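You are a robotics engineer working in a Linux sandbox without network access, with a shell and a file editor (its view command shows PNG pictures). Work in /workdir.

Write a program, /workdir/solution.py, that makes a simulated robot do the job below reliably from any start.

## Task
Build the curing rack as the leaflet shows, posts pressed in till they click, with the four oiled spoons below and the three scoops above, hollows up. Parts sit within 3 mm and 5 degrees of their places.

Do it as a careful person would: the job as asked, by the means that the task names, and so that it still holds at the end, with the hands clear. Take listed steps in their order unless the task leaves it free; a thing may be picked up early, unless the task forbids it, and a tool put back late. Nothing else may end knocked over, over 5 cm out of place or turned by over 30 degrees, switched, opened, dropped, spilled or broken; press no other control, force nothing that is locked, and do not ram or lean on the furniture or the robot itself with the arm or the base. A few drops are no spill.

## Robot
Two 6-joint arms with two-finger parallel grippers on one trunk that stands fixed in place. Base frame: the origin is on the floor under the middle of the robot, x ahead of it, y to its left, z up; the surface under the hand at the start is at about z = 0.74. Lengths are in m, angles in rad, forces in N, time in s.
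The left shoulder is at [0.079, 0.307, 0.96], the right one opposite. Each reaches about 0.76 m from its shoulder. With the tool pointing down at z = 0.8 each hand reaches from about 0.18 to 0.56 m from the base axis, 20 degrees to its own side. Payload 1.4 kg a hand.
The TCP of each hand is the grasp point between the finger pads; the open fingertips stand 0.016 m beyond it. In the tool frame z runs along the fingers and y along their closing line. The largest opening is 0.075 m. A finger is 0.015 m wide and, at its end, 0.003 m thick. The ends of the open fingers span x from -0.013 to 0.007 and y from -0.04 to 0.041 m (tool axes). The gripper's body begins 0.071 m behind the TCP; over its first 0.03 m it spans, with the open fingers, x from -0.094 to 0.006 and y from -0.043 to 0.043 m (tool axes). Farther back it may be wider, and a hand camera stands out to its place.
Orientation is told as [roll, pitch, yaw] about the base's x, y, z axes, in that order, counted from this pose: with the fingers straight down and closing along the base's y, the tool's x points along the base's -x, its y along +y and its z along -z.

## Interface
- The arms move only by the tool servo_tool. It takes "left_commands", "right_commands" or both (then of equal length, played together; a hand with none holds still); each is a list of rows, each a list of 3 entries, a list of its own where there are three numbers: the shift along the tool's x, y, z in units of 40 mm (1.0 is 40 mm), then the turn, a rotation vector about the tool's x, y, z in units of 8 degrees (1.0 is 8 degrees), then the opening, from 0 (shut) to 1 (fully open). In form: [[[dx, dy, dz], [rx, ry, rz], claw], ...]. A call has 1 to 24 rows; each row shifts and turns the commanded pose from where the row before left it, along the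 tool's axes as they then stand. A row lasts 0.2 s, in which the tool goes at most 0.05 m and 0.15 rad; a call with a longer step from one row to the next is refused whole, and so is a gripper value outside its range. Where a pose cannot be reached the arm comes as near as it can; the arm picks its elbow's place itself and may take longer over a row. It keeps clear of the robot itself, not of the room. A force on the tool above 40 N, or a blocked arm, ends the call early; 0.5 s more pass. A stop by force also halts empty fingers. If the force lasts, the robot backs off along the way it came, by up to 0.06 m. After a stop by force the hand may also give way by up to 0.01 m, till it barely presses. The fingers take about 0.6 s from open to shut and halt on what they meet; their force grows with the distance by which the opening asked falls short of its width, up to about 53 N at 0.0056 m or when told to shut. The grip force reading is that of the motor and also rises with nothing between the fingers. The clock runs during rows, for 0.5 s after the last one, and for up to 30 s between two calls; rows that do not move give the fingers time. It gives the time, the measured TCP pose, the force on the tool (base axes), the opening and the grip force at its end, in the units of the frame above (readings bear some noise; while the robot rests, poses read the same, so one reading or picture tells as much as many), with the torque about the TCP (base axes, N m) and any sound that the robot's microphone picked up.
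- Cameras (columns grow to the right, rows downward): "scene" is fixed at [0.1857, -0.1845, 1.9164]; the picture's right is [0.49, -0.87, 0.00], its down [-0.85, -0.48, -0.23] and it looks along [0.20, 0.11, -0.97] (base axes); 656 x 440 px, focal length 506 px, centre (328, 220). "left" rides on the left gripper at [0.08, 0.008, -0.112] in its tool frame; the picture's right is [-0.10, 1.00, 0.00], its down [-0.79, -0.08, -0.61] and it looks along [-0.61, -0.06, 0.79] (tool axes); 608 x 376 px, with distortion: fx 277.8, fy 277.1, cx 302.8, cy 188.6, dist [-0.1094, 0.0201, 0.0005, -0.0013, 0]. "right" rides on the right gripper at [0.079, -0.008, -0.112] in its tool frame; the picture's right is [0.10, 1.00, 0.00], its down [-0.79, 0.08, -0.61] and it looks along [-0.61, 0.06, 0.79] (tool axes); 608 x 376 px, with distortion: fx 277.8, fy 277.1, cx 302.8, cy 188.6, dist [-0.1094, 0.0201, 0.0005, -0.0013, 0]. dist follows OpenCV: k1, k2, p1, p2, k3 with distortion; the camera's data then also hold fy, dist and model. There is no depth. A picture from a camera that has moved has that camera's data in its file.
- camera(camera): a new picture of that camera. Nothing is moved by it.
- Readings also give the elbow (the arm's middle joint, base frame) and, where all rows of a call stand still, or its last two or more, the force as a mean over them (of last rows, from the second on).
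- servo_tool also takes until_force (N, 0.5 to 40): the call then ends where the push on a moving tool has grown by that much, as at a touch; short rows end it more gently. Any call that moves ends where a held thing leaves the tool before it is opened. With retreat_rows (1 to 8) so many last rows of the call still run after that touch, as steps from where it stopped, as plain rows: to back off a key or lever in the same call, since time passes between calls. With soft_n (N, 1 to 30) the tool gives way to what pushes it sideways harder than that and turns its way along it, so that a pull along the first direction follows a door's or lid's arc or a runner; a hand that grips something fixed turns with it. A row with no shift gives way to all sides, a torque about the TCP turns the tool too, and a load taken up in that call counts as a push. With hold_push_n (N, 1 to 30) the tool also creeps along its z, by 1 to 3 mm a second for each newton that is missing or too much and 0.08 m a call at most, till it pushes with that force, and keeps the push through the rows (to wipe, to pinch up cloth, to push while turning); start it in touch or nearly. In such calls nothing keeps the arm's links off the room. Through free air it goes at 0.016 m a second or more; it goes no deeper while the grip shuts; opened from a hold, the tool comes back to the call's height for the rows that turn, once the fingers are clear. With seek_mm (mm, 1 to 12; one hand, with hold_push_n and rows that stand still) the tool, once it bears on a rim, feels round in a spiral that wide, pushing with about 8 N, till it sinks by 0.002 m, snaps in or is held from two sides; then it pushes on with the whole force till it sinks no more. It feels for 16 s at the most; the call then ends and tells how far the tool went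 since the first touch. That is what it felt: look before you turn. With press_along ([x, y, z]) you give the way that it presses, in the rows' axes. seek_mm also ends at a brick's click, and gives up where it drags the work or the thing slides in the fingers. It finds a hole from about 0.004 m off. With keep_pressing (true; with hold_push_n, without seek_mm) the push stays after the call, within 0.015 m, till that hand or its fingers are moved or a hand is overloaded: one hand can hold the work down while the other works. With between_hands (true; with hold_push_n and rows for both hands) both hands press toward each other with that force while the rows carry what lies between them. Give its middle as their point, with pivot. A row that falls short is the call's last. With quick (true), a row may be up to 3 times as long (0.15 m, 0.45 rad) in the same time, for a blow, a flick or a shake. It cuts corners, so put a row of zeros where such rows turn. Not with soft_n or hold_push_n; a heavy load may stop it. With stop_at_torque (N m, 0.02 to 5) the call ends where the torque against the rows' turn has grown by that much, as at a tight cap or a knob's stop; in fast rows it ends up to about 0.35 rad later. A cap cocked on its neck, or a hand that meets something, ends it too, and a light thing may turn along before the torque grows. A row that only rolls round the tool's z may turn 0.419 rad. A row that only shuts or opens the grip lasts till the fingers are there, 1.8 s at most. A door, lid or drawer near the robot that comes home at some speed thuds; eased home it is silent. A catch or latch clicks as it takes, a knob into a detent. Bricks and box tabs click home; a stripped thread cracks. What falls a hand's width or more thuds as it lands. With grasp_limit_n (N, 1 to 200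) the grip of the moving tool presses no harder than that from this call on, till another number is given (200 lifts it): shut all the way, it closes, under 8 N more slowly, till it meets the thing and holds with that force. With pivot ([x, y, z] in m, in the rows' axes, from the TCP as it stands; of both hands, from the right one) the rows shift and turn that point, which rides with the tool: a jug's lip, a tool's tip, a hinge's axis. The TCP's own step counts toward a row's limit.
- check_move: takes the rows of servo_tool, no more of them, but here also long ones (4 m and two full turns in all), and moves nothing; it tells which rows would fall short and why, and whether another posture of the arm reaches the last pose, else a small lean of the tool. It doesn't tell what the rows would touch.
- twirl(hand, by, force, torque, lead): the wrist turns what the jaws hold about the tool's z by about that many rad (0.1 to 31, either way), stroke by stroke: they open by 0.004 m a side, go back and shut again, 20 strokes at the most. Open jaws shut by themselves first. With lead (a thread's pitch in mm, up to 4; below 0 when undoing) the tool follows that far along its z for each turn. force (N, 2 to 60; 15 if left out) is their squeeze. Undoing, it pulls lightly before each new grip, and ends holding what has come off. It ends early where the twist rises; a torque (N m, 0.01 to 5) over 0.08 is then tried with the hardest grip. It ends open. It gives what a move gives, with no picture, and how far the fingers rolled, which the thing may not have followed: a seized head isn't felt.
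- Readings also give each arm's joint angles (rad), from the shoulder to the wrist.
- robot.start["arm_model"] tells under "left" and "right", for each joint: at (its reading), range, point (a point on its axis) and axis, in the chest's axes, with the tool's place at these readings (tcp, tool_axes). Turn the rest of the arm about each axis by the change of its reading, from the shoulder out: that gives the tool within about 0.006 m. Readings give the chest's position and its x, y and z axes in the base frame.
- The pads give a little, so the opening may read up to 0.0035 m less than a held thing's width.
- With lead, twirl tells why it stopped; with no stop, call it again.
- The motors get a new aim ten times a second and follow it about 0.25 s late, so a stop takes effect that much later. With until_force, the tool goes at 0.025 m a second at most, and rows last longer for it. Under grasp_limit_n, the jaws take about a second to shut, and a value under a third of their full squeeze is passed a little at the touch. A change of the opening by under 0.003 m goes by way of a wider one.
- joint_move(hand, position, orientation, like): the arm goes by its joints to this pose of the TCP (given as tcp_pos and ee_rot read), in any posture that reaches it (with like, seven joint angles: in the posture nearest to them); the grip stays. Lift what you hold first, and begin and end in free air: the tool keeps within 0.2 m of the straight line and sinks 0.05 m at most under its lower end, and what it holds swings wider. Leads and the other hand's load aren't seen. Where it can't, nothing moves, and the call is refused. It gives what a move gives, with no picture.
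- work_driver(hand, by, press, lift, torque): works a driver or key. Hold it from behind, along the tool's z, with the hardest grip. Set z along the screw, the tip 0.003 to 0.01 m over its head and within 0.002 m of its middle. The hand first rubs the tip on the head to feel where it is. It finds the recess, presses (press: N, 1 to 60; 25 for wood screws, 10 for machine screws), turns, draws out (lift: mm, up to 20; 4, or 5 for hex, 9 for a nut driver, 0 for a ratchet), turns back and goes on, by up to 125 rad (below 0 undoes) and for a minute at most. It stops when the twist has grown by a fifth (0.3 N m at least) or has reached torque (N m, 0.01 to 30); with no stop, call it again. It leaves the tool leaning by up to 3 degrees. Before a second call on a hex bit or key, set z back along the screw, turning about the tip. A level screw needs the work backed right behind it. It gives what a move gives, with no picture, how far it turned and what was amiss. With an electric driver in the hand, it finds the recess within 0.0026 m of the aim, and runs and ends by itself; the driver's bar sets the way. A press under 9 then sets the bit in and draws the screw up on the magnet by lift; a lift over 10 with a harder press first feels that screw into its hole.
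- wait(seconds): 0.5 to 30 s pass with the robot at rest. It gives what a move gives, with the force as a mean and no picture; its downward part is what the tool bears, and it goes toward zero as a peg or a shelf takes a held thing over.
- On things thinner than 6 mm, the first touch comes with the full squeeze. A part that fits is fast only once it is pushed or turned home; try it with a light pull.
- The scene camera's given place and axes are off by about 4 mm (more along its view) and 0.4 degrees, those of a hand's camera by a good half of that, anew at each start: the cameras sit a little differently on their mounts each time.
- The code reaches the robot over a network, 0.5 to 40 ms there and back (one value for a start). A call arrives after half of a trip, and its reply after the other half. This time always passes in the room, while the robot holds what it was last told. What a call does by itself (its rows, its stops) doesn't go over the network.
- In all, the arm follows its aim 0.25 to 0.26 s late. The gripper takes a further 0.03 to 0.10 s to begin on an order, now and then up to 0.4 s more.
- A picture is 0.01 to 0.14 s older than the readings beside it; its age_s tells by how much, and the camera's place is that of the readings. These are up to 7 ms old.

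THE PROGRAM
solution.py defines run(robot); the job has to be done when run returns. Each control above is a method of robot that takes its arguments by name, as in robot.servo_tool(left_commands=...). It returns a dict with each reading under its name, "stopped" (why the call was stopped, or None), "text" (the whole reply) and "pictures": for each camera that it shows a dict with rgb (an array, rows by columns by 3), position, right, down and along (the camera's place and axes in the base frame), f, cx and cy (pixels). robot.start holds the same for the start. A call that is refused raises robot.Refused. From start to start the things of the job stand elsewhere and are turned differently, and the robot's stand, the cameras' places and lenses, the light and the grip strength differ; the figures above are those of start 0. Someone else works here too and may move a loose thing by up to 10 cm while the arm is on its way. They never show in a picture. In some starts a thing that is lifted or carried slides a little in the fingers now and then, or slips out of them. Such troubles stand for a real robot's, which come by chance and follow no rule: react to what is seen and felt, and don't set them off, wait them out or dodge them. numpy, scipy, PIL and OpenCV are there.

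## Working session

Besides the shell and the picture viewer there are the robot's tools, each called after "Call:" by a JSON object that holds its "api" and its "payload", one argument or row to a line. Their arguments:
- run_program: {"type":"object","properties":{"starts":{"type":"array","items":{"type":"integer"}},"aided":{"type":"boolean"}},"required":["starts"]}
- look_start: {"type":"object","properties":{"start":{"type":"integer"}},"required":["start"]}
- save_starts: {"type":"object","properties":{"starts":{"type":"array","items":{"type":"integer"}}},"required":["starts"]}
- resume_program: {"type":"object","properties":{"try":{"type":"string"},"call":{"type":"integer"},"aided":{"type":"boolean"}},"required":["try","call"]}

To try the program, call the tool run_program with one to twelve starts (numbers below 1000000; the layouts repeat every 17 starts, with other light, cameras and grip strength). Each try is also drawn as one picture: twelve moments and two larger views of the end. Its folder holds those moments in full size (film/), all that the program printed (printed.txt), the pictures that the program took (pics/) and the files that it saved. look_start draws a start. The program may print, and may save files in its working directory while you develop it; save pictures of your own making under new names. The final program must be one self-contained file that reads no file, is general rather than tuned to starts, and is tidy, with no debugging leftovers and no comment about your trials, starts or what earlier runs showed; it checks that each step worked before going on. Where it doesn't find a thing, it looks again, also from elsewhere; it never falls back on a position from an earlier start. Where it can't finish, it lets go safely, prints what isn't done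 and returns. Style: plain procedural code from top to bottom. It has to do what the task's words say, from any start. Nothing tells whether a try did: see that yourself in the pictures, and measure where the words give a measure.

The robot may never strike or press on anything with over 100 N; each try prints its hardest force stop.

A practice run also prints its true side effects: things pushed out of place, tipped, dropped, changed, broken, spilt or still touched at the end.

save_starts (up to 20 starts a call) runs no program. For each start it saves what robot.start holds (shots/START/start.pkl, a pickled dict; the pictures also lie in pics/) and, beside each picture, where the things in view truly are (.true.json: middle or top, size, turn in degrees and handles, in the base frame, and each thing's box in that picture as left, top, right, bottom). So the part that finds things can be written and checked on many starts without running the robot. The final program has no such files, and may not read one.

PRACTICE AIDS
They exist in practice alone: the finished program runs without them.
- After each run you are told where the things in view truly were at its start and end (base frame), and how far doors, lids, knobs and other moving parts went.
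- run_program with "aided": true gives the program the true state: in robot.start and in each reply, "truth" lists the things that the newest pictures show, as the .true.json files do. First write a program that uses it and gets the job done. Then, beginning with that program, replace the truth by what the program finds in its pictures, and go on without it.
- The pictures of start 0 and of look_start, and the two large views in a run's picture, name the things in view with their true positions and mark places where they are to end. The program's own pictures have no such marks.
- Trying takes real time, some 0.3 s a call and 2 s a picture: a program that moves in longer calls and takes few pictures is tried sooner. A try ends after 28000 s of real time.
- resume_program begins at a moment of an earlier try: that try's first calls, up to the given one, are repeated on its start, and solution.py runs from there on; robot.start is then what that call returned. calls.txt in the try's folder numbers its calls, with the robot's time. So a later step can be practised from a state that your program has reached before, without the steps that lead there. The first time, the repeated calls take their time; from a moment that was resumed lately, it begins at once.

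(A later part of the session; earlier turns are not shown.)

```bash
cd /workdir; wc -l src/*; cat build.sh; cat src/10_head.py src/30_estimate.py
```

```text
   155 src/10_head.py
   137 src/20_shapes.py
   186 src/30_estimate.py
   284 src/40_fit.py
   398 src/50_find.py
   414 src/55_plan.py
   211 src/60_move.py
   196 src/70_watch.py
   373 src/80_handle.py
    93 src/90_run.py
  2447 total
#!/bin/sh
# final: ./build.sh ; development: ./build.sh hook.py
cd /workdir; cat src/[0-9]*.py > dev/sol.py; cp dev/sol.py solution.py; [ -n "$1" ] && cat dev/$1 >> solution.py; true
"""Builds the curing rack: posts, spoon combs, spoons, spacers, scoop combs, scoops.

Lengths are in mm and the table top is z = 0. The outlines of the known parts are fitted to
the pictures of the hand cameras. One Gaussian estimate holds the poses of all things together
with the errors of both arms, so every picture also calibrates the arm that took it. Each part
is carried to its place with a grasp that is planned against this estimate; where no single
grasp will do, the part is put down on the way and gripped anew, also by the other hand.
"""
import cv2
import numpy as np
from scipy.linalg import block_diag
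from scipy.ndimage import distance_transform_edt
from scipy.optimize import linear_sum_assignment
from scipy.spatial import ConvexHull
from scipy.spatial.transform import Rotation

DEG = np.pi / 180
TABLE_HEIGHT = 740.0
SIDE = {"left": 1, "right": -1}
OTHER = {"left": "right", "right": "left"}


# ---------------------------------------------------------------- poses

def turn(axis, angle):
    """Poses (one for each angle) turned about the x, y or z axis."""
    angle = np.asarray(angle, float)
    result = np.tile(np.eye(4), angle.shape + (1, 1))
    i, j = (axis + 1) % 3, (axis + 2) % 3
    result[..., i, i] = result[..., j, j] = np.cos(angle)
    result[..., j, i] = np.sin(angle)
    result[..., i, j] = -np.sin(angle)
    return result


def shift(x=0.0, y=0.0, z=0.0):
    offset = np.stack(np.broadcast_arrays(x, y, z), -1)
    result = np.tile(np.eye(4), offset.shape[:-1] + (1, 1))
    result[..., :3, 3] = offset
    return result


def inverse(pose):
    result = pose.copy()
    result[..., :3, :3] = np.swapaxes(pose[..., :3, :3], -1, -2)
    result[..., :3, 3:] = -result[..., :3, :3] @ pose[..., :3, 3:]
    return result


def apply(pose, points):
    return points @ np.swapaxes(pose[..., :3, :3], -1, -2) + pose[..., None, :3, 3]


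def motion(twist):
    """The pose for a shift and a rotation vector."""
    result = shift(*twist[:3])
    result[:3, :3] = cv2.Rodrigues(np.array(twist[3:], float))[0]
    return result


def twist_of(pose):
    return np.r_[pose[:3, 3], Rotation.from_matrix(pose[:3, :3]).as_rotvec()]


def adjoint(pose):
    """Expresses small motions of the frame at pose in the frame that pose is given in."""
    result = np.zeros((6, 6))
    result[:3, :3] = result[3:, 3:] = pose[:3, :3]
    x, y, z = pose[:3, 3]
    result[:3, 3:] = np.array([[0, -z, y], [z, 0, -x], [-y, x, 0]]) @ pose[:3, :3]
    return result


def length(vectors):
    return np.sqrt(np.einsum("...i,...i", vectors, vectors))


def unit(vectors):
    return vectors / (length(vectors)[..., None] + 1e-12)


def grid(*axes):
    """All combinations of the values, as one array for each axis."""
    return [a.ravel() for a in np.meshgrid(*axes, indexing="ij")]


def aim(x, y, z, yaw=0.0, tilt=0.0):
    """A tool pose: fingers down, leant forward by tilt and then turned by yaw (degrees)."""
    return shift(x, y, z) @ turn(2, yaw * DEG) @ turn(1, np.pi - tilt * DEG)


# ---------------------------------------------------------------- the arms

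JOINT_AXES = (2, 1, 1, 1, 0, 2)
LINKS = shift(*np.array([[20, 0, 0], [0, 0, 264], [-60, 0, 245], [0, 0, 74], [0, 0, 0],
                         [44, 0, 166.3]]).T)
JOINT_LOW = np.array([-2.583, -1.535, 0.45, -1.535, -1.535, -2.059])
JOINT_HIGH = np.array([2.583, 2.059, 3.054, 1.535, 1.535, 2.059])
LINK_WEIGHTS = 9.81 * np.array([0.15, 1.47, 0.98, 0.46, 0.35, 0.75])
LINK_CENTRES = np.array([[0, 0, 0], [0, 0, 130], [-50, 0, 120], [0, 0, 50], [0, 0, 20], [0, 0, 60]])
SAG = np.array([0, 0.04, 0.04, 0.33, 0.5, 0]) * DEG
BACKLASH = np.array([0, 0.04, 0, 0.1, 0.07, 0]) * DEG


def joint_frames(base, angles):
    """The frames of the six joints and then of the tool."""
    frames = []
    for i, axis in enumerate(JOINT_AXES):
        frames.append(base @ turn(axis, angles[..., i]))
        base = frames[-1] @ LINKS[i]
    return frames + [base]


def joint_angles(base, tool):
    """The joint angles for tool poses, and how far (rad) they keep inside their ranges."""
    wrist = inverse(base) @ tool @ inverse(LINKS[5])
    swing = np.arctan2(wrist[..., 1, 3], wrist[..., 0, 3])
    wrist = turn(2, -swing) @ wrist
    lean = -np.arcsin(np.clip(wrist[..., 1, 2], -1, 1))
    pitch = np.arctan2(wrist[..., 0, 2], wrist[..., 2, 2]) % (2 * np.pi)
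    rest = turn(0, -lean) @ turn(1, -pitch) @ wrist
    roll = np.arctan2(rest[..., 1, 0], rest[..., 0, 0])
    out = wrist[..., 0, 3] - 20 - 74 * np.sin(pitch)
    up = wrist[..., 2, 3] - 74 * np.cos(pitch)
    upper, fore, crook = 264, np.hypot(60, 245), np.arctan2(60, 245)
    cosine = (out ** 2 + up ** 2 - upper ** 2 - fore ** 2) / (2 * upper * fore)
    bend = np.arccos(np.clip(cosine, -1, 1))
    lift = np.arctan2(out, up) - np.arctan2(fore * np.sin(bend), upper + fore * np.cos(bend))
    angles = np.stack([swing, lift, bend + crook, pitch - lift - bend - crook, lean, roll], -1)
    slack = np.minimum(angles - JOINT_LOW, JOINT_HIGH - angles).min(-1)
    return angles, slack - np.maximum(cosine - 1, 0)


def joint_loads(angles):
    """The torques (N m) with which gravity turns the joints."""
    frames = joint_frames(np.eye(4), angles)
    centres = np.array([apply(f, c[None])[0] for f, c in zip(frames, LINK_CENTRES)])
    torques = np.zeros(6)
    for i, axis in enumerate(JOINT_AXES):
        x, y, _ = LINK_WEIGHTS[i:] @ (centres[i:] - frames[i][:3, 3])
        torques[i] = frames[i][:3, axis] @ [-y, x, 0]
    return torques / 1000


def droop(angles):
    """How far gravity bends each joint beyond its reading."""
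    loads = joint_loads(angles)
    return SAG * loads + BACKLASH * np.tanh(loads / 0.05)


def levers(frames, point):
    """How each joint moves a point that rides on the tool."""
    return np.array([np.cross(f[:3, axis], point - f[:3, 3]) for f, axis in zip(frames, JOINT_AXES)])


# ---------------------------------------------------------------- the estimate
#
# A thing is a dict with its kind, its pose on its parent (None, the board, a tool, ...) and its
# slot in the covariance. A tool has 18 numbers there: errors of its joints' zeros, errors that
# depend on the posture, and the error of its base.

ZERO_SIGMA = np.full(6, 1.3 * DEG)
WOBBLE_SIGMA = np.array([0.07, 0.1, 0.1, 0.15, 0.15, 0.15]) * DEG
WOBBLE_RANGE = np.array([0.03, 0.5, 0.5, 0.5, 0.3, 0.3])
BASE_SIGMA = np.array([1.5, 1.5, 2.5, 0.6 * DEG, 0.6 * DEG, 0.01 * DEG])
MOUNT_SIGMA = np.array([2.5, 2.5, 2.5, 0.3 * DEG, 0.3 * DEG, 0.3 * DEG])
FLAT_SIGMA = np.array([6, 6, 0.15, 0.1 * DEG, 0.1 * DEG, 4 * DEG])


def new_slot(state, sigma):
    start = len(state["covariance"])
    state["covariance"] = np.pad(state["covariance"], (0, len(sigma)))
    slot = slice(start, start + len(sigma))
    state["covariance"][slot, slot] = np.diag(np.square(sigma))
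    return slot


def add_thing(state, kind, pose, sigma, parent=None):
    thing = dict(kind=kind, pose=pose, parent=parent, slot=new_slot(state, sigma),
                 failures=0, missed=[], fast=False, tumbled=kind == "post" and parent is None)
    state["things"].append(thing)
    return thing


def remove_thing(state, thing):
    state["things"] = [t for t in state["things"] if t is not thing and t["parent"] is not thing]


def is_among(thing, things):
    return any(thing is other for other in things)


def things_of(state, *kinds):
    return [t for t in state["things"] if t["kind"] in kinds]


def in_hand(thing):
    return "hand" in (thing["parent"] or {})


def world_pose(thing):
    return thing["pose"] if thing["parent"] is None else world_pose(thing["parent"]) @ thing["pose"]


def middle_of(thing):
    shape = SHAPES[thing["kind"]]
    return apply(world_pose(thing), (shape["low"] + shape["high"])[None] / 2)[0]


def set_pose(state, thing, pose, parent, sigma, axes=None):
    """Forgets what was known of a thing. Sigma is along its own axes or those of the pose axes."""
    thing["pose"] = pose if parent is None else inverse(world_pose(parent)) @ pose
    thing["parent"] = parent
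    spread = np.diag(sigma) if axes is None else adjoint(inverse(pose) @ axes) * sigma
    slot, covariance = thing["slot"], state["covariance"]
    covariance[slot, :] = covariance[:, slot] = 0
    covariance[slot, slot] = spread @ spread.T


def loosen(state, thing, sigma, axes=None):
    """Allows for a thing having moved by about sigma."""
    spread = np.diag(sigma) if axes is None else adjoint(inverse(world_pose(thing)) @ axes) * sigma
    state["covariance"][thing["slot"], thing["slot"]] += spread @ spread.T


def pose_tool(tool):
    """Sets a tool's true pose, and how it depends on the arm's errors, from the joint readings."""
    base = true_base(tool)
    frames = joint_frames(base, true_angles(tool))
    tool["pose"] = frames[-1]
    back = inverse(frames[-1])
    joints = np.array([adjoint(back @ f)[:, 3 + axis] for f, axis in zip(frames, JOINT_AXES)]).T
    tool["jacobian"] = np.hstack([joints, joints, adjoint(back @ base)])


def true_base(tool):
    return tool["base"] @ motion(tool["errors"][12:])


def true_angles(tool):
    return tool["angles"] + tool["droop"] + tool["errors"][:6] + tool["errors"][6:12]


def readings_for(tool, angles):
    """The joint readings at which the arm truly stands in a posture."""
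    return angles - droop(angles) - tool["errors"][:6] - tool["errors"][6:12]


def unsettle(state, tool, kept=np.zeros(6), size=1.0):
    """Lets what is known of the errors that depend on an arm's posture and load fade."""
    wobble = slice(tool["slot"].start + 6, tool["slot"].start + 12)
    covariance = state["covariance"]
    covariance[wobble, :] *= kept[:, None]
    covariance[:, wobble] *= kept
    covariance[wobble, wobble] += np.diag((size * WOBBLE_SIGMA) ** 2 * (1 - kept ** 2))
    tool["errors"][6:12] *= kept
    pose_tool(tool)


def set_posture(state, hand, angles, opening):
    tool = state["tools"][hand]
    kept = np.exp(-length(angles - tool["angles"]) / WOBBLE_RANGE)
    tool.update(angles=angles, droop=droop(angles), opening=opening)
    for finger, side in zip(tool["fingers"], (1, -1)):
        finger["pose"] = shift(0, side * opening / 2, 0)
    unsettle(state, tool, kept)


def jacobian(state, thing, frame):
    """How the numbers of the estimate move a thing, as a motion in the axes of frame."""
    result = np.zeros((6, len(state["covariance"])))
    back = inverse(frame)
    while thing is not None:
        if thing["slot"] is not None:
            result[:, thing["slot"]] = adjoint(back @ world_pose(thing)) @ thing.get("jacobian", np.eye(6))
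        thing = thing["parent"]
    return result


def fuse(state, rows, information, gradient):
    """Kalman update with a measurement of the motion rows @ numbers."""
    spread = state["covariance"] @ rows.T
    gain = spread @ np.linalg.inv(np.eye(6) + information @ rows @ spread)
    change = gain @ gradient
    covariance = state["covariance"] - gain @ information @ spread.T
    state["covariance"] = (covariance + covariance.T) / 2
    for tool in state["tools"].values():
        tool["errors"] += change[tool["slot"]]
        pose_tool(tool)
    for thing in state["things"] + [tool["camera"] for tool in state["tools"].values()]:
        if thing["slot"] is not None:
            thing["pose"] = thing["pose"] @ motion(change[thing["slot"]])


def read_pose(reply, hand):
    pose = shift(*np.array(reply[hand + "_tcp_pos"]) * 1000 - [0, 0, TABLE_HEIGHT])
    pose[:3, :3] = Rotation.from_euler("xyz", reply[hand + "_ee_rot"]).as_matrix()
    return pose @ turn(1, np.pi)


def read_camera(picture):
    pose = shift(*np.array(picture["position"]) * 1000 - [0, 0, TABLE_HEIGHT])
    u, _, v = np.linalg.svd(np.array([picture["right"], picture["down"], picture["along"]]).T)
    pose[:3, :3] = u @ v
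    return pose


def listen(state, reply):
    state["snaps"] += any(sound in str(reply.get("heard")) for sound in ("snap", "click"))


def take_readings(state, reply):
    state["reply"] = reply
    for hand, tool in state["tools"].items():
        angles, _ = joint_angles(tool["base"], read_pose(reply, hand))
        set_posture(state, hand, angles, 1000 * reply[hand + "_gripper_width"])


def new_state(robot):
    start = robot.start
    state = dict(robot=robot, covariance=np.zeros((0, 0)), things=[], lost=[], tools={}, snaps=0, surveys=0,
                 random=np.random.default_rng(0))
    chest = np.array(start["chest position"]) * 1000 - [0, 0, TABLE_HEIGHT]
    for hand, side in SIDE.items():
        mount = inverse(read_pose(start, hand)) @ read_camera(start["pictures"][hand])
        tool = dict(hand=hand, parent=None, base=shift(*chest + [60, 300 * side, 0]), mount=mount,
                    slot=new_slot(state, np.r_[ZERO_SIGMA, WOBBLE_SIGMA, BASE_SIGMA]),
                    errors=np.zeros(18), angles=np.zeros(6), command=read_pose(start, hand),
                    claw=1.0, held=None, tints=[], barred=[])
        tool["camera"] = dict(parent=tool, pose=mount, slot=new_slot(state, MOUNT_SIGMA))
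        parts = [dict(kind=kind, parent=tool, pose=np.eye(4), slot=None)
                 for kind in ("finger+", "finger-", "palm")]
        tool["fingers"] = parts[:2]
        state["things"] += parts
        state["tools"][hand] = tool
    state["board"] = add_thing(state, "board", shift(z=-100), np.zeros(6))
    state["board"]["adrift"] = False
    take_readings(state, start)
    return state
```

```bash
cd /workdir; cat src/55_plan.py
```

```text
# ---------------------------------------------------------------- planning
#
# Arms and what they carry are covered with balls (x, y, z, radius), other things with boxes.

def finger_balls():
    levels = np.array(FINGER)[::-1]
    balls = []
    for z in (14.1, 9, 4, -2, -9, -17, -26, -36, -47, -58):
        front, back, inner, outer = [np.interp(z, levels[:, 0], column) for column in levels[:, 1:].T]
        radius = (outer - inner) / 2
        count = int((back - front - 2 * radius) / max(7, 1.4 * radius)) + 2
        balls += [(x, inner + radius, z, radius) for x in np.linspace(front + radius, back - radius, count)]
    return np.array(balls)


def thing_balls(kind):
    shape = SHAPES[kind]
    cells = np.unique((shape["points"] // 9).astype(int), axis=0, return_index=True)[1]
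    return np.c_[shape["points"][cells], np.ones(len(cells))]


FINGER_BALLS = finger_balls()
BODY_BALLS = np.array([(x, y, z, 15) for x in (-82, -57, -31, -6) for y in (-31, -10, 10, 31) for z in (-74, -92)]
                      + [(-44, 0, -115, 35), (-44, 0, -145, 37), (-44, 0, -170, 42), (85, 0, -119, 25),
                         (60, 0, -128, 16), (35, 0, -132, 16), (10, 0, -132, 16)], float)
FOREARM_BALLS = np.array([(-60, 0, z, 42) for z in (65, 125, 185, 245)], float)
LOAD_BALLS = {kind: thing_balls(kind) for kind in STOCK}
AMPLE = 30.0
REGRIP_COST = 12
STEADY_ELBOW = 1.0


def room(state, points, radii, ignore):
    """How far balls keep from things and obstacles, and how far they keep above table and board."""
    flat, radii = points.reshape(-1, 3), np.broadcast_to(radii, points.shape[:-1]).ravel()
    field = state["field"]
    cells = np.clip(((flat - np.r_[MAP_CORNER, 0]) / FIELD_CELL + 0.5).astype(int), 0, np.array(field.shape) - 1)
    gap, floor = field[tuple(cells.T)] - radii, flat[:, 2] - radii
    columns, reach = np.ascontiguousarray(flat.T), radii + AMPLE
    for thing in state["things"]:
        if any(thing is other or thing["parent"] is other for other in ignore):
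            continue
        pose, boxes = world_pose(thing), SHAPES[thing["kind"]]["boxes"]
        corners = apply(pose, block(boxes[:, 0].min(0), boxes[:, 1].max(0)))
        near = np.flatnonzero(columns[2] - reach < corners[:, 2].max())
        for axis in (1, 0):
            values = columns[axis, near]
            near = near[(values + reach[near] > corners[:, axis].min()) & (values - reach[near] < corners[:, axis].max())]
        if thing["kind"] == "board":
            over = depth_in("board", pose, flat[near] * [1, 1, 0] + [0, 0, 9]) < radii[near] + 3
            floor[near] -= BOARD_TOP * over
        elif len(near):
            gap[near] = np.minimum(gap[near], depth_in(thing["kind"], pose, flat[near]) - radii[near])
    return np.minimum(gap, AMPLE).reshape(points.shape[:-1]).min(-1), floor.reshape(points.shape[:-1]).min(-1)


def clearance(state, tool, angles, opening, ignore=(), load=None):
    """The room that an arm has in each of the postures (true angles), with its load if one is given."""
    frames = joint_frames(true_base(tool), angles)
    groups = [(frames[6] @ shift(y=side * opening / 2), FINGER_BALLS * [1, side, 1, 1]) for side in (1, -1)]
    groups += [(frames[6], BODY_BALLS), (frames[2], FOREARM_BALLS)]
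    if load is not None:
        groups.append((frames[6] @ load["pose"], LOAD_BALLS[load["kind"]]))
    points = np.concatenate([apply(frame, balls[:, :3]) for frame, balls in groups], -2)
    return room(state, points, np.concatenate([balls[:, 3] for _, balls in groups]), (tool,) + tuple(ignore))


def reach_for(tool, poses):
    """True joint angles for tool poses, and their slack; the elbow's counts less as the arm straightens."""
    angles, slack = joint_angles(true_base(tool), poses)
    readings = angles - tool["errors"][:6]
    inside = np.minimum((readings - JOINT_LOW) * [1, 1, 0.4, 1, 1, 1], JOINT_HIGH - readings).min(-1)
    return angles, np.where(slack < -0.03, slack, inside)


def strain(tool, poses, rise):
    """The cost of standing at tool poses and of rising from there; infinite where out of reach."""
    angles, slack = reach_for(tool, poses)
    slack = np.minimum(slack, reach_for(tool, shift(z=rise) @ poses)[1] + 0.02)
    cost = 60 * np.maximum(0.25 - slack, 0) ** 2 + 4 * (1 + poses[..., 2, 2]) + 0.1 * angles[..., 5] ** 2
    for place in tool["barred"]:
        cost = cost + 40 * (length(poses[..., :3, 3] - place) < 50)
    return angles, np.where(slack > 0.05, cost, np.inf)


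def rate(state, tool, poses, rise, opening, ignore=(), sunk=0.0):
    """The cost of tool poses with their strain and the room that they leave once the other arm is parked."""
    angles, cost = strain(tool, poses, rise)
    ignore += (state["tools"][OTHER[tool["hand"]]],)
    flat, opening = cost.reshape(-1), np.broadcast_to(opening, cost.shape).ravel()
    usable = np.flatnonzero(flat < np.inf)
    for i in range(0, len(usable), 400):
        chunk = usable[i:i + 400]
        gap, floor = clearance(state, tool, angles.reshape(-1, 6)[chunk], opening[chunk], ignore)
        flat[chunk] += np.where((gap > 1.2) & (floor > 0.3 - sunk), 0.2 * np.maximum(7 - gap, 0) ** 2, np.inf)
    return flat.reshape(cost.shape)


def closing_width(kind, poses, nearest, margin=0.0):
    """The opening at which the fingers meet a thing, of their length from tool z = nearest on."""
    levels = np.array(FINGER)[::-1]
    x, y, z = np.moveaxis(apply(inverse(poses), SHAPES[kind]["points"][::1 + 4 * (margin > 0)]), -1, 0)
    front, back, inner = [np.interp(z, levels[:, 0], column) for column in levels[:, 1:4].T]
    between = (x > front - margin) & (x < back + margin) & (z > nearest) & (z < levels[-1, 0] + margin)
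    return 2 * (abs(y) - inner).max(-1, where=between, initial=0)


def grip_table(kind):
    """The ways to hold a kind of thing: tool poses in its axes, with costs, widths and symmetries."""
    tilts, yaws, spins = (-25, -12, 0, 10, 20, 30, 38, 45), (0,), (0, 180)
    if kind == "post":
        tilts, spins = (-10, 0, 10, 20, 30, 40, 50, 65, 80, 95), range(0, 360, 15)
        pinches = [(0, z, None, cost) for z, cost in ((45, 2), (62, 0.5), (76, 0), (88, 0.5))]
    elif kind == "spacer":
        pinches, spins = [(0, 14, 3, 0), (0, 18, 10, 1.5)], range(0, 360, 15)
    elif kind in COMBS:
        pinches = [(x, 9, 2, (x / 35) ** 2) for x in range(-100, 101, 20)]
    else:
        places, middle = {"spoon": ((-72, -56, -40, -25, -12, -1, 5, 11), 5), "scoop": ((-45, -35, -26, -18, -11), -10)}[kind]
        pinches = [(x, 6, tip, cost + ((x - middle) / 28) ** 2) for x in places for tip, cost in ((-3, 0), (1.3, 1))]
        yaws, spins = (0, 180), (0,)
    grips = []
    for x, z, tip, cost in pinches:
        for yaw, tilt in zip(*grid(yaws, tilts)):
            depth = 10 if tip is None else (z - tip - 5 * abs(np.sin(tilt * DEG))) / np.cos(tilt * DEG)
            pose = aim(x, 0, z, yaw, tilt) @ shift(-1, 0, depth - FINGER[0][0])
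            width = closing_width(kind, pose, 3)
            if closing_width(kind, pose, -60) < width + 1.5:
                grips.append((pose, shift(x, 0, z), cost, max(width, 19 * (kind in CARVED))))
    poses, centres, costs, widths = map(np.array, zip(*grips))
    return dict(poses=poses, centres=centres, costs=costs, widths=widths, spins=turn(2, np.array(spins) * DEG))


def pinch_table(kind):
    """The places at which a thing can be pinched: middle, the axes across which it is held, width and cost."""
    sideways, upways, round_about = (0, 1, 0), (0, 0, 1), (1, 1, 0)
    if kind == "post":
        pinches = [((0, 0, z), round_about, 12, 0) for z in (45, 62, 76)]
    elif kind == "spacer":
        pinches = [((0, 0, 13), round_about, 24, 0), ((0, 0, 13), upways, 26, 6)]
    elif kind in COMBS:
        pinches = [((x, 0, 10), axes, 22, (x / 35) ** 2) for x in range(-100, 101, 25) for axes in (sideways, upways)]
    else:
        handle, bowl = {"spoon": (((-70, 5), (-45, 5), (-20, 5), (5, 6)), ((57, 0, 10), sideways, 41, 5)),
                        "scoop": (((-45, 6), (-33, 6), (-22, 7), (-13, 8.5)), ((30, 0, 17), round_about, 54, 3))}[kind]
        pinches = [((x, 0, z), axes, 18, cost + ((x + 5) / 35) ** 2)
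                   for x, z in handle for axes, cost in ((sideways, 0), (upways, 2))] + [bowl]
    return [np.array(column, float) for column in zip(*pinches)]


PARTS = ("post", "spacer") + CARVED + COMBS
GRIPS = {kind: grip_table(kind) for kind in PARTS}
PINCHES = {kind: pinch_table(kind) for kind in PARTS}


def squared(pose, choice, share=1.0):
    """The pose in the tool that a thing takes as the fingers shut on it and turn it square, or by a share of that."""
    across = pose[:3, :3] @ unit(pose[1, :3] * choice["axes"])
    axis = np.cross(across, [0, 1, 0])
    point = apply(pose, choice["pinch"][None])[0]
    turned = motion(np.r_[0, 0, 0, share * unit(axis) * np.arcsin(min(length(axis), 1))])
    return shift(point[0], 0, point[2]) @ turned @ shift(*-point) @ pose


def setbacks(thing, poses):
    """The cost of tool poses like those with which the thing was missed before."""
    return 6 * sum((length(poses[..., :3, 3] - missed[:3, 3]) < 14)
                   & ((poses[..., :3, :3] * missed[:3, :3]).sum((-1, -2)) > 2.88) for missed in thing["missed"])


def pick_choices(state, hand, thing):
    """For each way to hold a thing: the cost of picking it up, and how it is done."""
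    kind, pose = thing["kind"], world_pose(thing)
    grips, tool = GRIPS[kind], state["tools"][hand]
    poses = pose @ grips["spins"] @ grips["poses"][:, None]
    best, picks = np.full(len(poses), np.inf), [None] * len(poses)
    for spare, extra in ((8, 0), (5, 2)):
        opening = grips["widths"].max() + 2 * spare
        costs = rate(state, tool, poses, 60, opening) + (grips["costs"] + extra)[:, None] + setbacks(thing, poses)
        for i in np.flatnonzero(costs.min(1) < best):
            best[i] = costs[i].min()
            picks[i] = dict(hand=hand, thing=thing, grip=inverse(pose) @ poses[i, costs[i].argmin()], skew=0,
                            pinch=grips["centres"][i, :3, 3], axes=(kind in ("post", "spacer"), 1, 0),
                            opening=opening, widths=grips["widths"][i] + np.array([-6, 6]))
    return best + state["random"].uniform(0, 2 * thing["failures"], len(best)), picks


def awkward_picks(state, hand, thing):
    """The best ways to get hold of a thing that lies badly: the fingers come at any angle and turn it as they shut."""
    kind, pose, tool, random = thing["kind"], world_pose(thing), state["tools"][hand], state["random"]
    x, y, _ = middle_of(thing) - tool["base"][:3, 3]
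    picks = []
    for attempt in range(10):
        points, axes, widths, costs = [column[:, None].repeat(2000, 1).reshape((-1,) + column.shape[1:])
                                       for column in PINCHES[kind]]
        pitch, lean, roll, bite = random.uniform([-15, -50, -115, 4], [58, 50, 115, 10], (len(costs), 4)).T
        poses = aim(*apply(pose, points).T, np.arctan2(y, x) / DEG, pitch) @ turn(0, lean * DEG) @ turn(2, roll * DEG)
        poses = poses @ shift(-1, 0, bite - FINGER[0][0])
        skews = np.arccos(np.minimum(length(poses[:, :3, 1] @ pose[:3, :3] * axes), 1)) / DEG
        costs = np.where(skews < 45, 2 + costs + (skews / 14) ** 2 + ((10 - bite) / 3) ** 2, np.inf) + setbacks(thing, poses)
        guess = costs + strain(tool, poses, 60)[1] + random.uniform(0, 3 * attempt, len(costs))
        best = np.argsort(guess)[:min(np.isfinite(guess).sum(), 500)]
        if not len(best):
            continue
        grips = inverse(pose) @ poses[best]
        spans = closing_width(kind, grips, -60, 2)
        total = costs[best] + rate(state, tool, poses[best], 60, spans + 12, (thing,))
        total += np.maximum(spans - widths[best] - 3, 0) / 2
        body = depth_in(kind, pose, apply(poses[best], BODY_BALLS[:, :3])) - BODY_BALLS[:, 3]
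        for k in np.flatnonzero((total < np.inf) & (spans < 63) & (body.min(1) > 3)):
            picks.append(dict(hand=hand, thing=thing, grip=grips[k], skew=skews[best[k]], pinch=points[best[k]],
                              axes=axes[best[k]], opening=spans[k] + 12, widths=(4, spans[k] + 5), cost=total[k]))
        if len(picks) > 200:
            break
    return sorted(picks, key=lambda choice: choice["cost"])[:60]


def put_poses(kind, goal, grips):
    """The tool poses, for each grip and each symmetry, that leave a thing at goal."""
    return goal[..., None, None, :, :] @ GRIPS[kind]["spins"] @ grips[:, None]


def put_costs(state, hand, thing, goal, grips, sunk=0.0, width=None):
    """For each grip and symmetry the cost of putting a thing at a goal."""
    kind, tool = thing["kind"], state["tools"][hand]
    poses = put_poses(kind, goal_pose(goal), grips)
    if width is None:
        width = tool["opening"] if tool["held"] is thing and len(grips) == 1 else GRIPS[kind]["widths"].max()
    costs = rate(state, tool, poses, goal["entry"] + 15, width + 7, (thing,), sunk)
    angles = reach_for(tool, poses)[0]
    if goal["parent"]:
        costs = costs + 60 * np.maximum(STEADY_ELBOW - angles[..., 2], 0) ** 2
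    if goal.get("press"):
        frames = joint_frames(true_base(tool), angles)
        for joint in (3, 4):
            arm = goal_pose(goal)[:3, 3] - frames[joint][..., :3, 3]
            costs = costs + (np.cross(frames[joint][..., :3, JOINT_AXES[joint]], arm)[..., 2] / 50) ** 2
    return costs


def goal_pose(goal):
    return goal["pose"] if goal["parent"] is None else world_pose(goal["parent"]) @ goal["pose"]


def table_spots(state, thing):
    """Goals on the table at which a thing has room around it. A post lies there."""
    kind = thing["kind"]
    turns = [0] if kind == "spacer" else range(0, 180, 15) if kind in COMBS else range(0, 360, 30)
    x, y, yaw = grid(np.arange(230, 560, 25), np.arange(-400, 401, 30), turns)
    level = resting(kind, turn(1, 90 * DEG * (kind == "post")))
    poses = shift(x, y) @ turn(2, yaw * DEG) @ level
    points = apply(poses, block(SHAPES[kind]["low"], SHAPES[kind]["high"]))
    cells = np.clip(((points[..., :2] - MAP_CORNER) / FIELD_CELL[0]).astype(int), 0, np.array(state["table"].shape) - 1)
    poses = poses[(state["table"][cells[..., 0], cells[..., 1]] > 15).all(1)]
    for stride in (8, 1):
        balls = LOAD_BALLS[kind][::stride, :3]
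        gap, floor = room(state, apply(poses, balls), 14.0, (thing,) + tuple(state["tools"].values()))
        poses = poses[(gap > 0) & (floor > apply(level, balls)[:, 2].min() - 14.5)]
    return [dict(kind=kind, parent=None, pose=pose, entry=0, threaded=False) for pose in poses]


def free_spots(state, thing, goal):
    """Goals at which a thing can be left for a while: a post also in a hole, a comb also between the posts."""
    kind, board = thing["kind"], state["board"]
    if kind == "post" and not thing["tumbled"]:
        spots = [dict(goal, pose=shift(u, v, POST_SEAT), press=False) for u, v in POST_SPOTS]
        return [spot for spot in spots if occupant(state, spot, 15) is None]
    spots = table_spots(state, thing)
    if kind in COMBS and not any(t["parent"] is board for t in things_of(state, "spoon")):
        spots += [dict(goal, pose=shift(u, 0, BOARD_TOP), entry=25, threaded=False) for u in (-50, 0, 50)]
    return spots


def plan_set_down(state, hand, thing, grip, width, count=12000):
    """The cost of the best spot on the table for a thing held in a grip, and that spot.

    If the grip doesn't let it down level, it is leant so that it tips the right way up when it is let go.
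    """
    kind, random = thing["kind"], state["random"]
    spots = np.array([spot["pose"] for spot in table_spots(state, thing)] or [shift(z=-1000)])
    level = spots[random.integers(len(spots), size=count)]
    roll = random.choice([0, 0, 0, 15, -15, 30, -30, 45, -45, 60, -60], count)
    pitch = random.choice([0, 0, 0, 0, 20, -20, 45, -45], count)
    poses = level @ turn(1, pitch * DEG) @ turn(0, roll * DEG) @ random.choice(GRIPS[kind]["spins"], count)
    corners, middle = SHAPES[kind]["corners"][::3], np.r_[(SHAPES[kind]["low"] + SHAPES[kind]["high"]) / 2, 1]
    lift = random.choice([0, 0, 0, 6, 14], count)
    poses = shift(z=lift - apply(poses, corners)[..., 2].min(1)) @ poses
    fall = ((poses - level) @ middle)[:, 2]
    costs = rate(state, state["tools"][hand], poses @ grip, 50, width + 10, (thing,), 2) + (roll / 15) ** 2 + fall / 3
    best = costs.argmin()
    return costs[best], dict(kind=kind, parent=None, pose=poses[best], entry=0, threaded=False,
                             leant=bool(roll[best] or pitch[best] or lift[best]))


def occupant(state, goal, within):
    """The thing of a goal's kind that stands about there, if any."""
    for thing in things_of(state, goal["kind"]):
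        if length(world_pose(thing)[:3, 3] - goal_pose(goal)[:3, 3]) < within and not in_hand(thing):
            return thing
    return None


def plan_stopover(state, thing, goal, ways):
    """The best place to put a thing down so that a new grip reaches its goal.

    Ways are (hand, grips, their costs) for the first leg. Gives (cost, way, grip's index, spot).
    """
    kind, grips = thing["kind"], GRIPS[thing["kind"]]
    last = {hand: put_costs(state, hand, thing, goal, grips["poses"]).min(1) + grips["costs"] for hand in SIDE}
    spots = free_spots(state, thing, goal)
    spots = [spots[i] for i in state["random"].permutation(len(spots))[:500]]

    def shortlist(grip_poses, costs, count):
        chosen = np.argsort(costs)[:count]
        chosen = chosen[costs[chosen] < np.inf]
        return grip_poses[chosen], costs[chosen], chosen

    def rough(hand, grip_poses, costs):
        grip_poses, costs, _ = shortlist(grip_poses, costs, 60 // len(grips["spins"]) + 2)
        poses = put_poses(kind, np.array([goal_pose(spot) for spot in spots]), grip_poses)
        return (strain(state["tools"][hand], poses, 40)[1] + costs[:, None]).min((1, 2), initial=np.inf)

    def fine(hand, spot, grip_poses, costs, sunk):
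        grip_poses, costs, chosen = shortlist(grip_poses, costs, 60)
        if not len(chosen):
            return np.inf, None
        costs = costs + put_costs(state, hand, thing, spot, grip_poses, sunk).min(1)
        return costs.min(), chosen[costs.argmin()]

    if not spots:
        return np.inf, None, None, None
    if kind in CARVED:
        tips = apply(grips["poses"], FINGER_BALLS[:3, :3])[..., 2].min(1)
        last = {hand: np.where(tips > 1, costs, np.inf) for hand, costs in last.items()}
        ways = [(hand, poses, np.where((len(poses) == 1) | (apply(poses, FINGER_BALLS[:3, :3])[..., 2].min(1) > 1),
                                       costs, np.inf)) for hand, poses, costs in ways]
    guess = np.min([rough(*way) for way in ways], 0) + np.min([rough(h, grips["poses"], last[h]) for h in SIDE], 0)
    best = (np.inf, None, None, None)
    for count, i in enumerate(np.argsort(guess)[:40]):
        if guess[i] >= best[0] or count > 10 and best[0] < np.inf:
            break
        onward = min(fine(hand, dict(spots[i], entry=50), grips["poses"], last[hand], 0)[0] for hand in SIDE)
        for way in ways * int(onward < best[0]):
            cost, index = fine(way[0], spots[i], way[1], way[2], 4 * (len(way[1]) == 1))
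            if cost + onward < best[0]:
                best = (cost + onward, way, index, spots[i])
    return best


def plan_awkward(state, thing, goal):
    """The best awkward pick of a thing, with the cost of getting it on to its goal; None if there is none."""
    picks = []
    for hand in SIDE:
        found = awkward_picks(state, hand, thing)
        if found:
            grips = np.array([inverse(squared(inverse(choice["grip"]), choice)) for choice in found])
            widths = closing_width(thing["kind"], grips, -60, 0.1)[:, None]
            onward = np.minimum(put_costs(state, hand, thing, goal, grips, width=widths).min(1), REGRIP_COST + 6)
            picks += [dict(choice, cost=choice["cost"] + cost) for choice, cost in zip(found, onward)]
    return min(picks, key=lambda choice: choice["cost"], default=None)


def plan_fetch(state, things, goals):
    """Chooses a thing for the first goal, with an eye on the later ones, and how to pick it up."""
    grips = GRIPS[goals[0]["kind"]]["poses"]
    puts = [{hand: put_costs(state, hand, things[0], goal, grips).min(1) for hand in SIDE} for goal in goals]
    choices = [{hand: pick_choices(state, hand, thing) for hand in SIDE} for thing in things]
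    easiest = [min(picks[hand][0].min() for hand in SIDE) for picks in choices]
    direct = np.array([[min(min((picks[hand][0] + put[hand]).min() for hand in SIDE), least + 25, 100)
                        for picks, least in zip(choices, easiest)] for put in puts])
    rows, columns = linear_sum_assignment(direct)
    for j in sorted(range(len(things)), key=lambda j: (j not in columns[rows == 0], direct[0, j])):
        picks = choices[j]
        cost, hand = min(((picks[hand][0] + puts[0][hand]).min(), hand) for hand in SIDE)
        choice = picks[hand][1][(picks[hand][0] + puts[0][hand]).argmin()]
        if cost > REGRIP_COST + 4 and easiest[j] < np.inf:
            detour, way, index, _ = plan_stopover(state, things[j], goals[0], [(h, grips, picks[h][0]) for h in SIDE])
            if detour + REGRIP_COST < cost:
                cost, choice = detour + REGRIP_COST, picks[way[0]][1][index]
        awkward = plan_awkward(state, things[j], goals[0]) if easiest[j] > 6 or cost == np.inf else None
        if awkward and awkward["cost"] < cost:
            return awkward
        if cost < np.inf:
            return dict(choice, cost=cost)
    return None


def easiest_pick(state, thing):
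    """The cost of the easiest way to pick a thing up, and that way; None if there is none."""
    ways = [way for hand in SIDE for way in zip(*pick_choices(state, hand, thing))]
    if min(cost for cost, _ in ways) > 10:
        ways += [(choice["cost"], choice) for hand in SIDE for choice in awkward_picks(state, hand, thing)]
    return min(ways, key=lambda way: way[0])


def job_steps(board):
    """The leaflet's steps as lists of goals. Entry is the height over its place at which a part engages."""
    def goals(kind, poses, entry):
        return [dict(kind=kind, parent=board, pose=pose, entry=entry, press=kind == "post",
                     threaded=kind not in CARVED)
                for pose in poses]

    post_top, lengthwise = POST_SEAT + POST_LENGTH, turn(2, 90 * DEG)
    spots = sorted(POST_SPOTS, key=lambda spot: spot[0])
    return [goals("post", [shift(u, v, POST_SEAT) for u, v in spots], BOARD_TOP - POST_SEAT),
            goals("spoon bowl comb", [shift(0, 39, 18)], post_top - 18),
            goals("spoon handle comb", [shift(0, -39, 18)], post_top - 18),
            goals("spoon", [shift(u, -17.5, 32) @ lengthwise for u in SPOON_SPOTS[::-1]], 9),
            goals("spacer", [shift(u, v, 40) for u, v in spots], post_top - 40),
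            goals("scoop bowl comb", [shift(0, 39, 66)], post_top - 66),
            goals("scoop handle comb", [shift(0, -39, 66)], post_top - 66),
            goals("scoop", [shift(u, 9.5, 80) @ lengthwise for u in SCOOP_SPOTS[::-1]], 9)]
```

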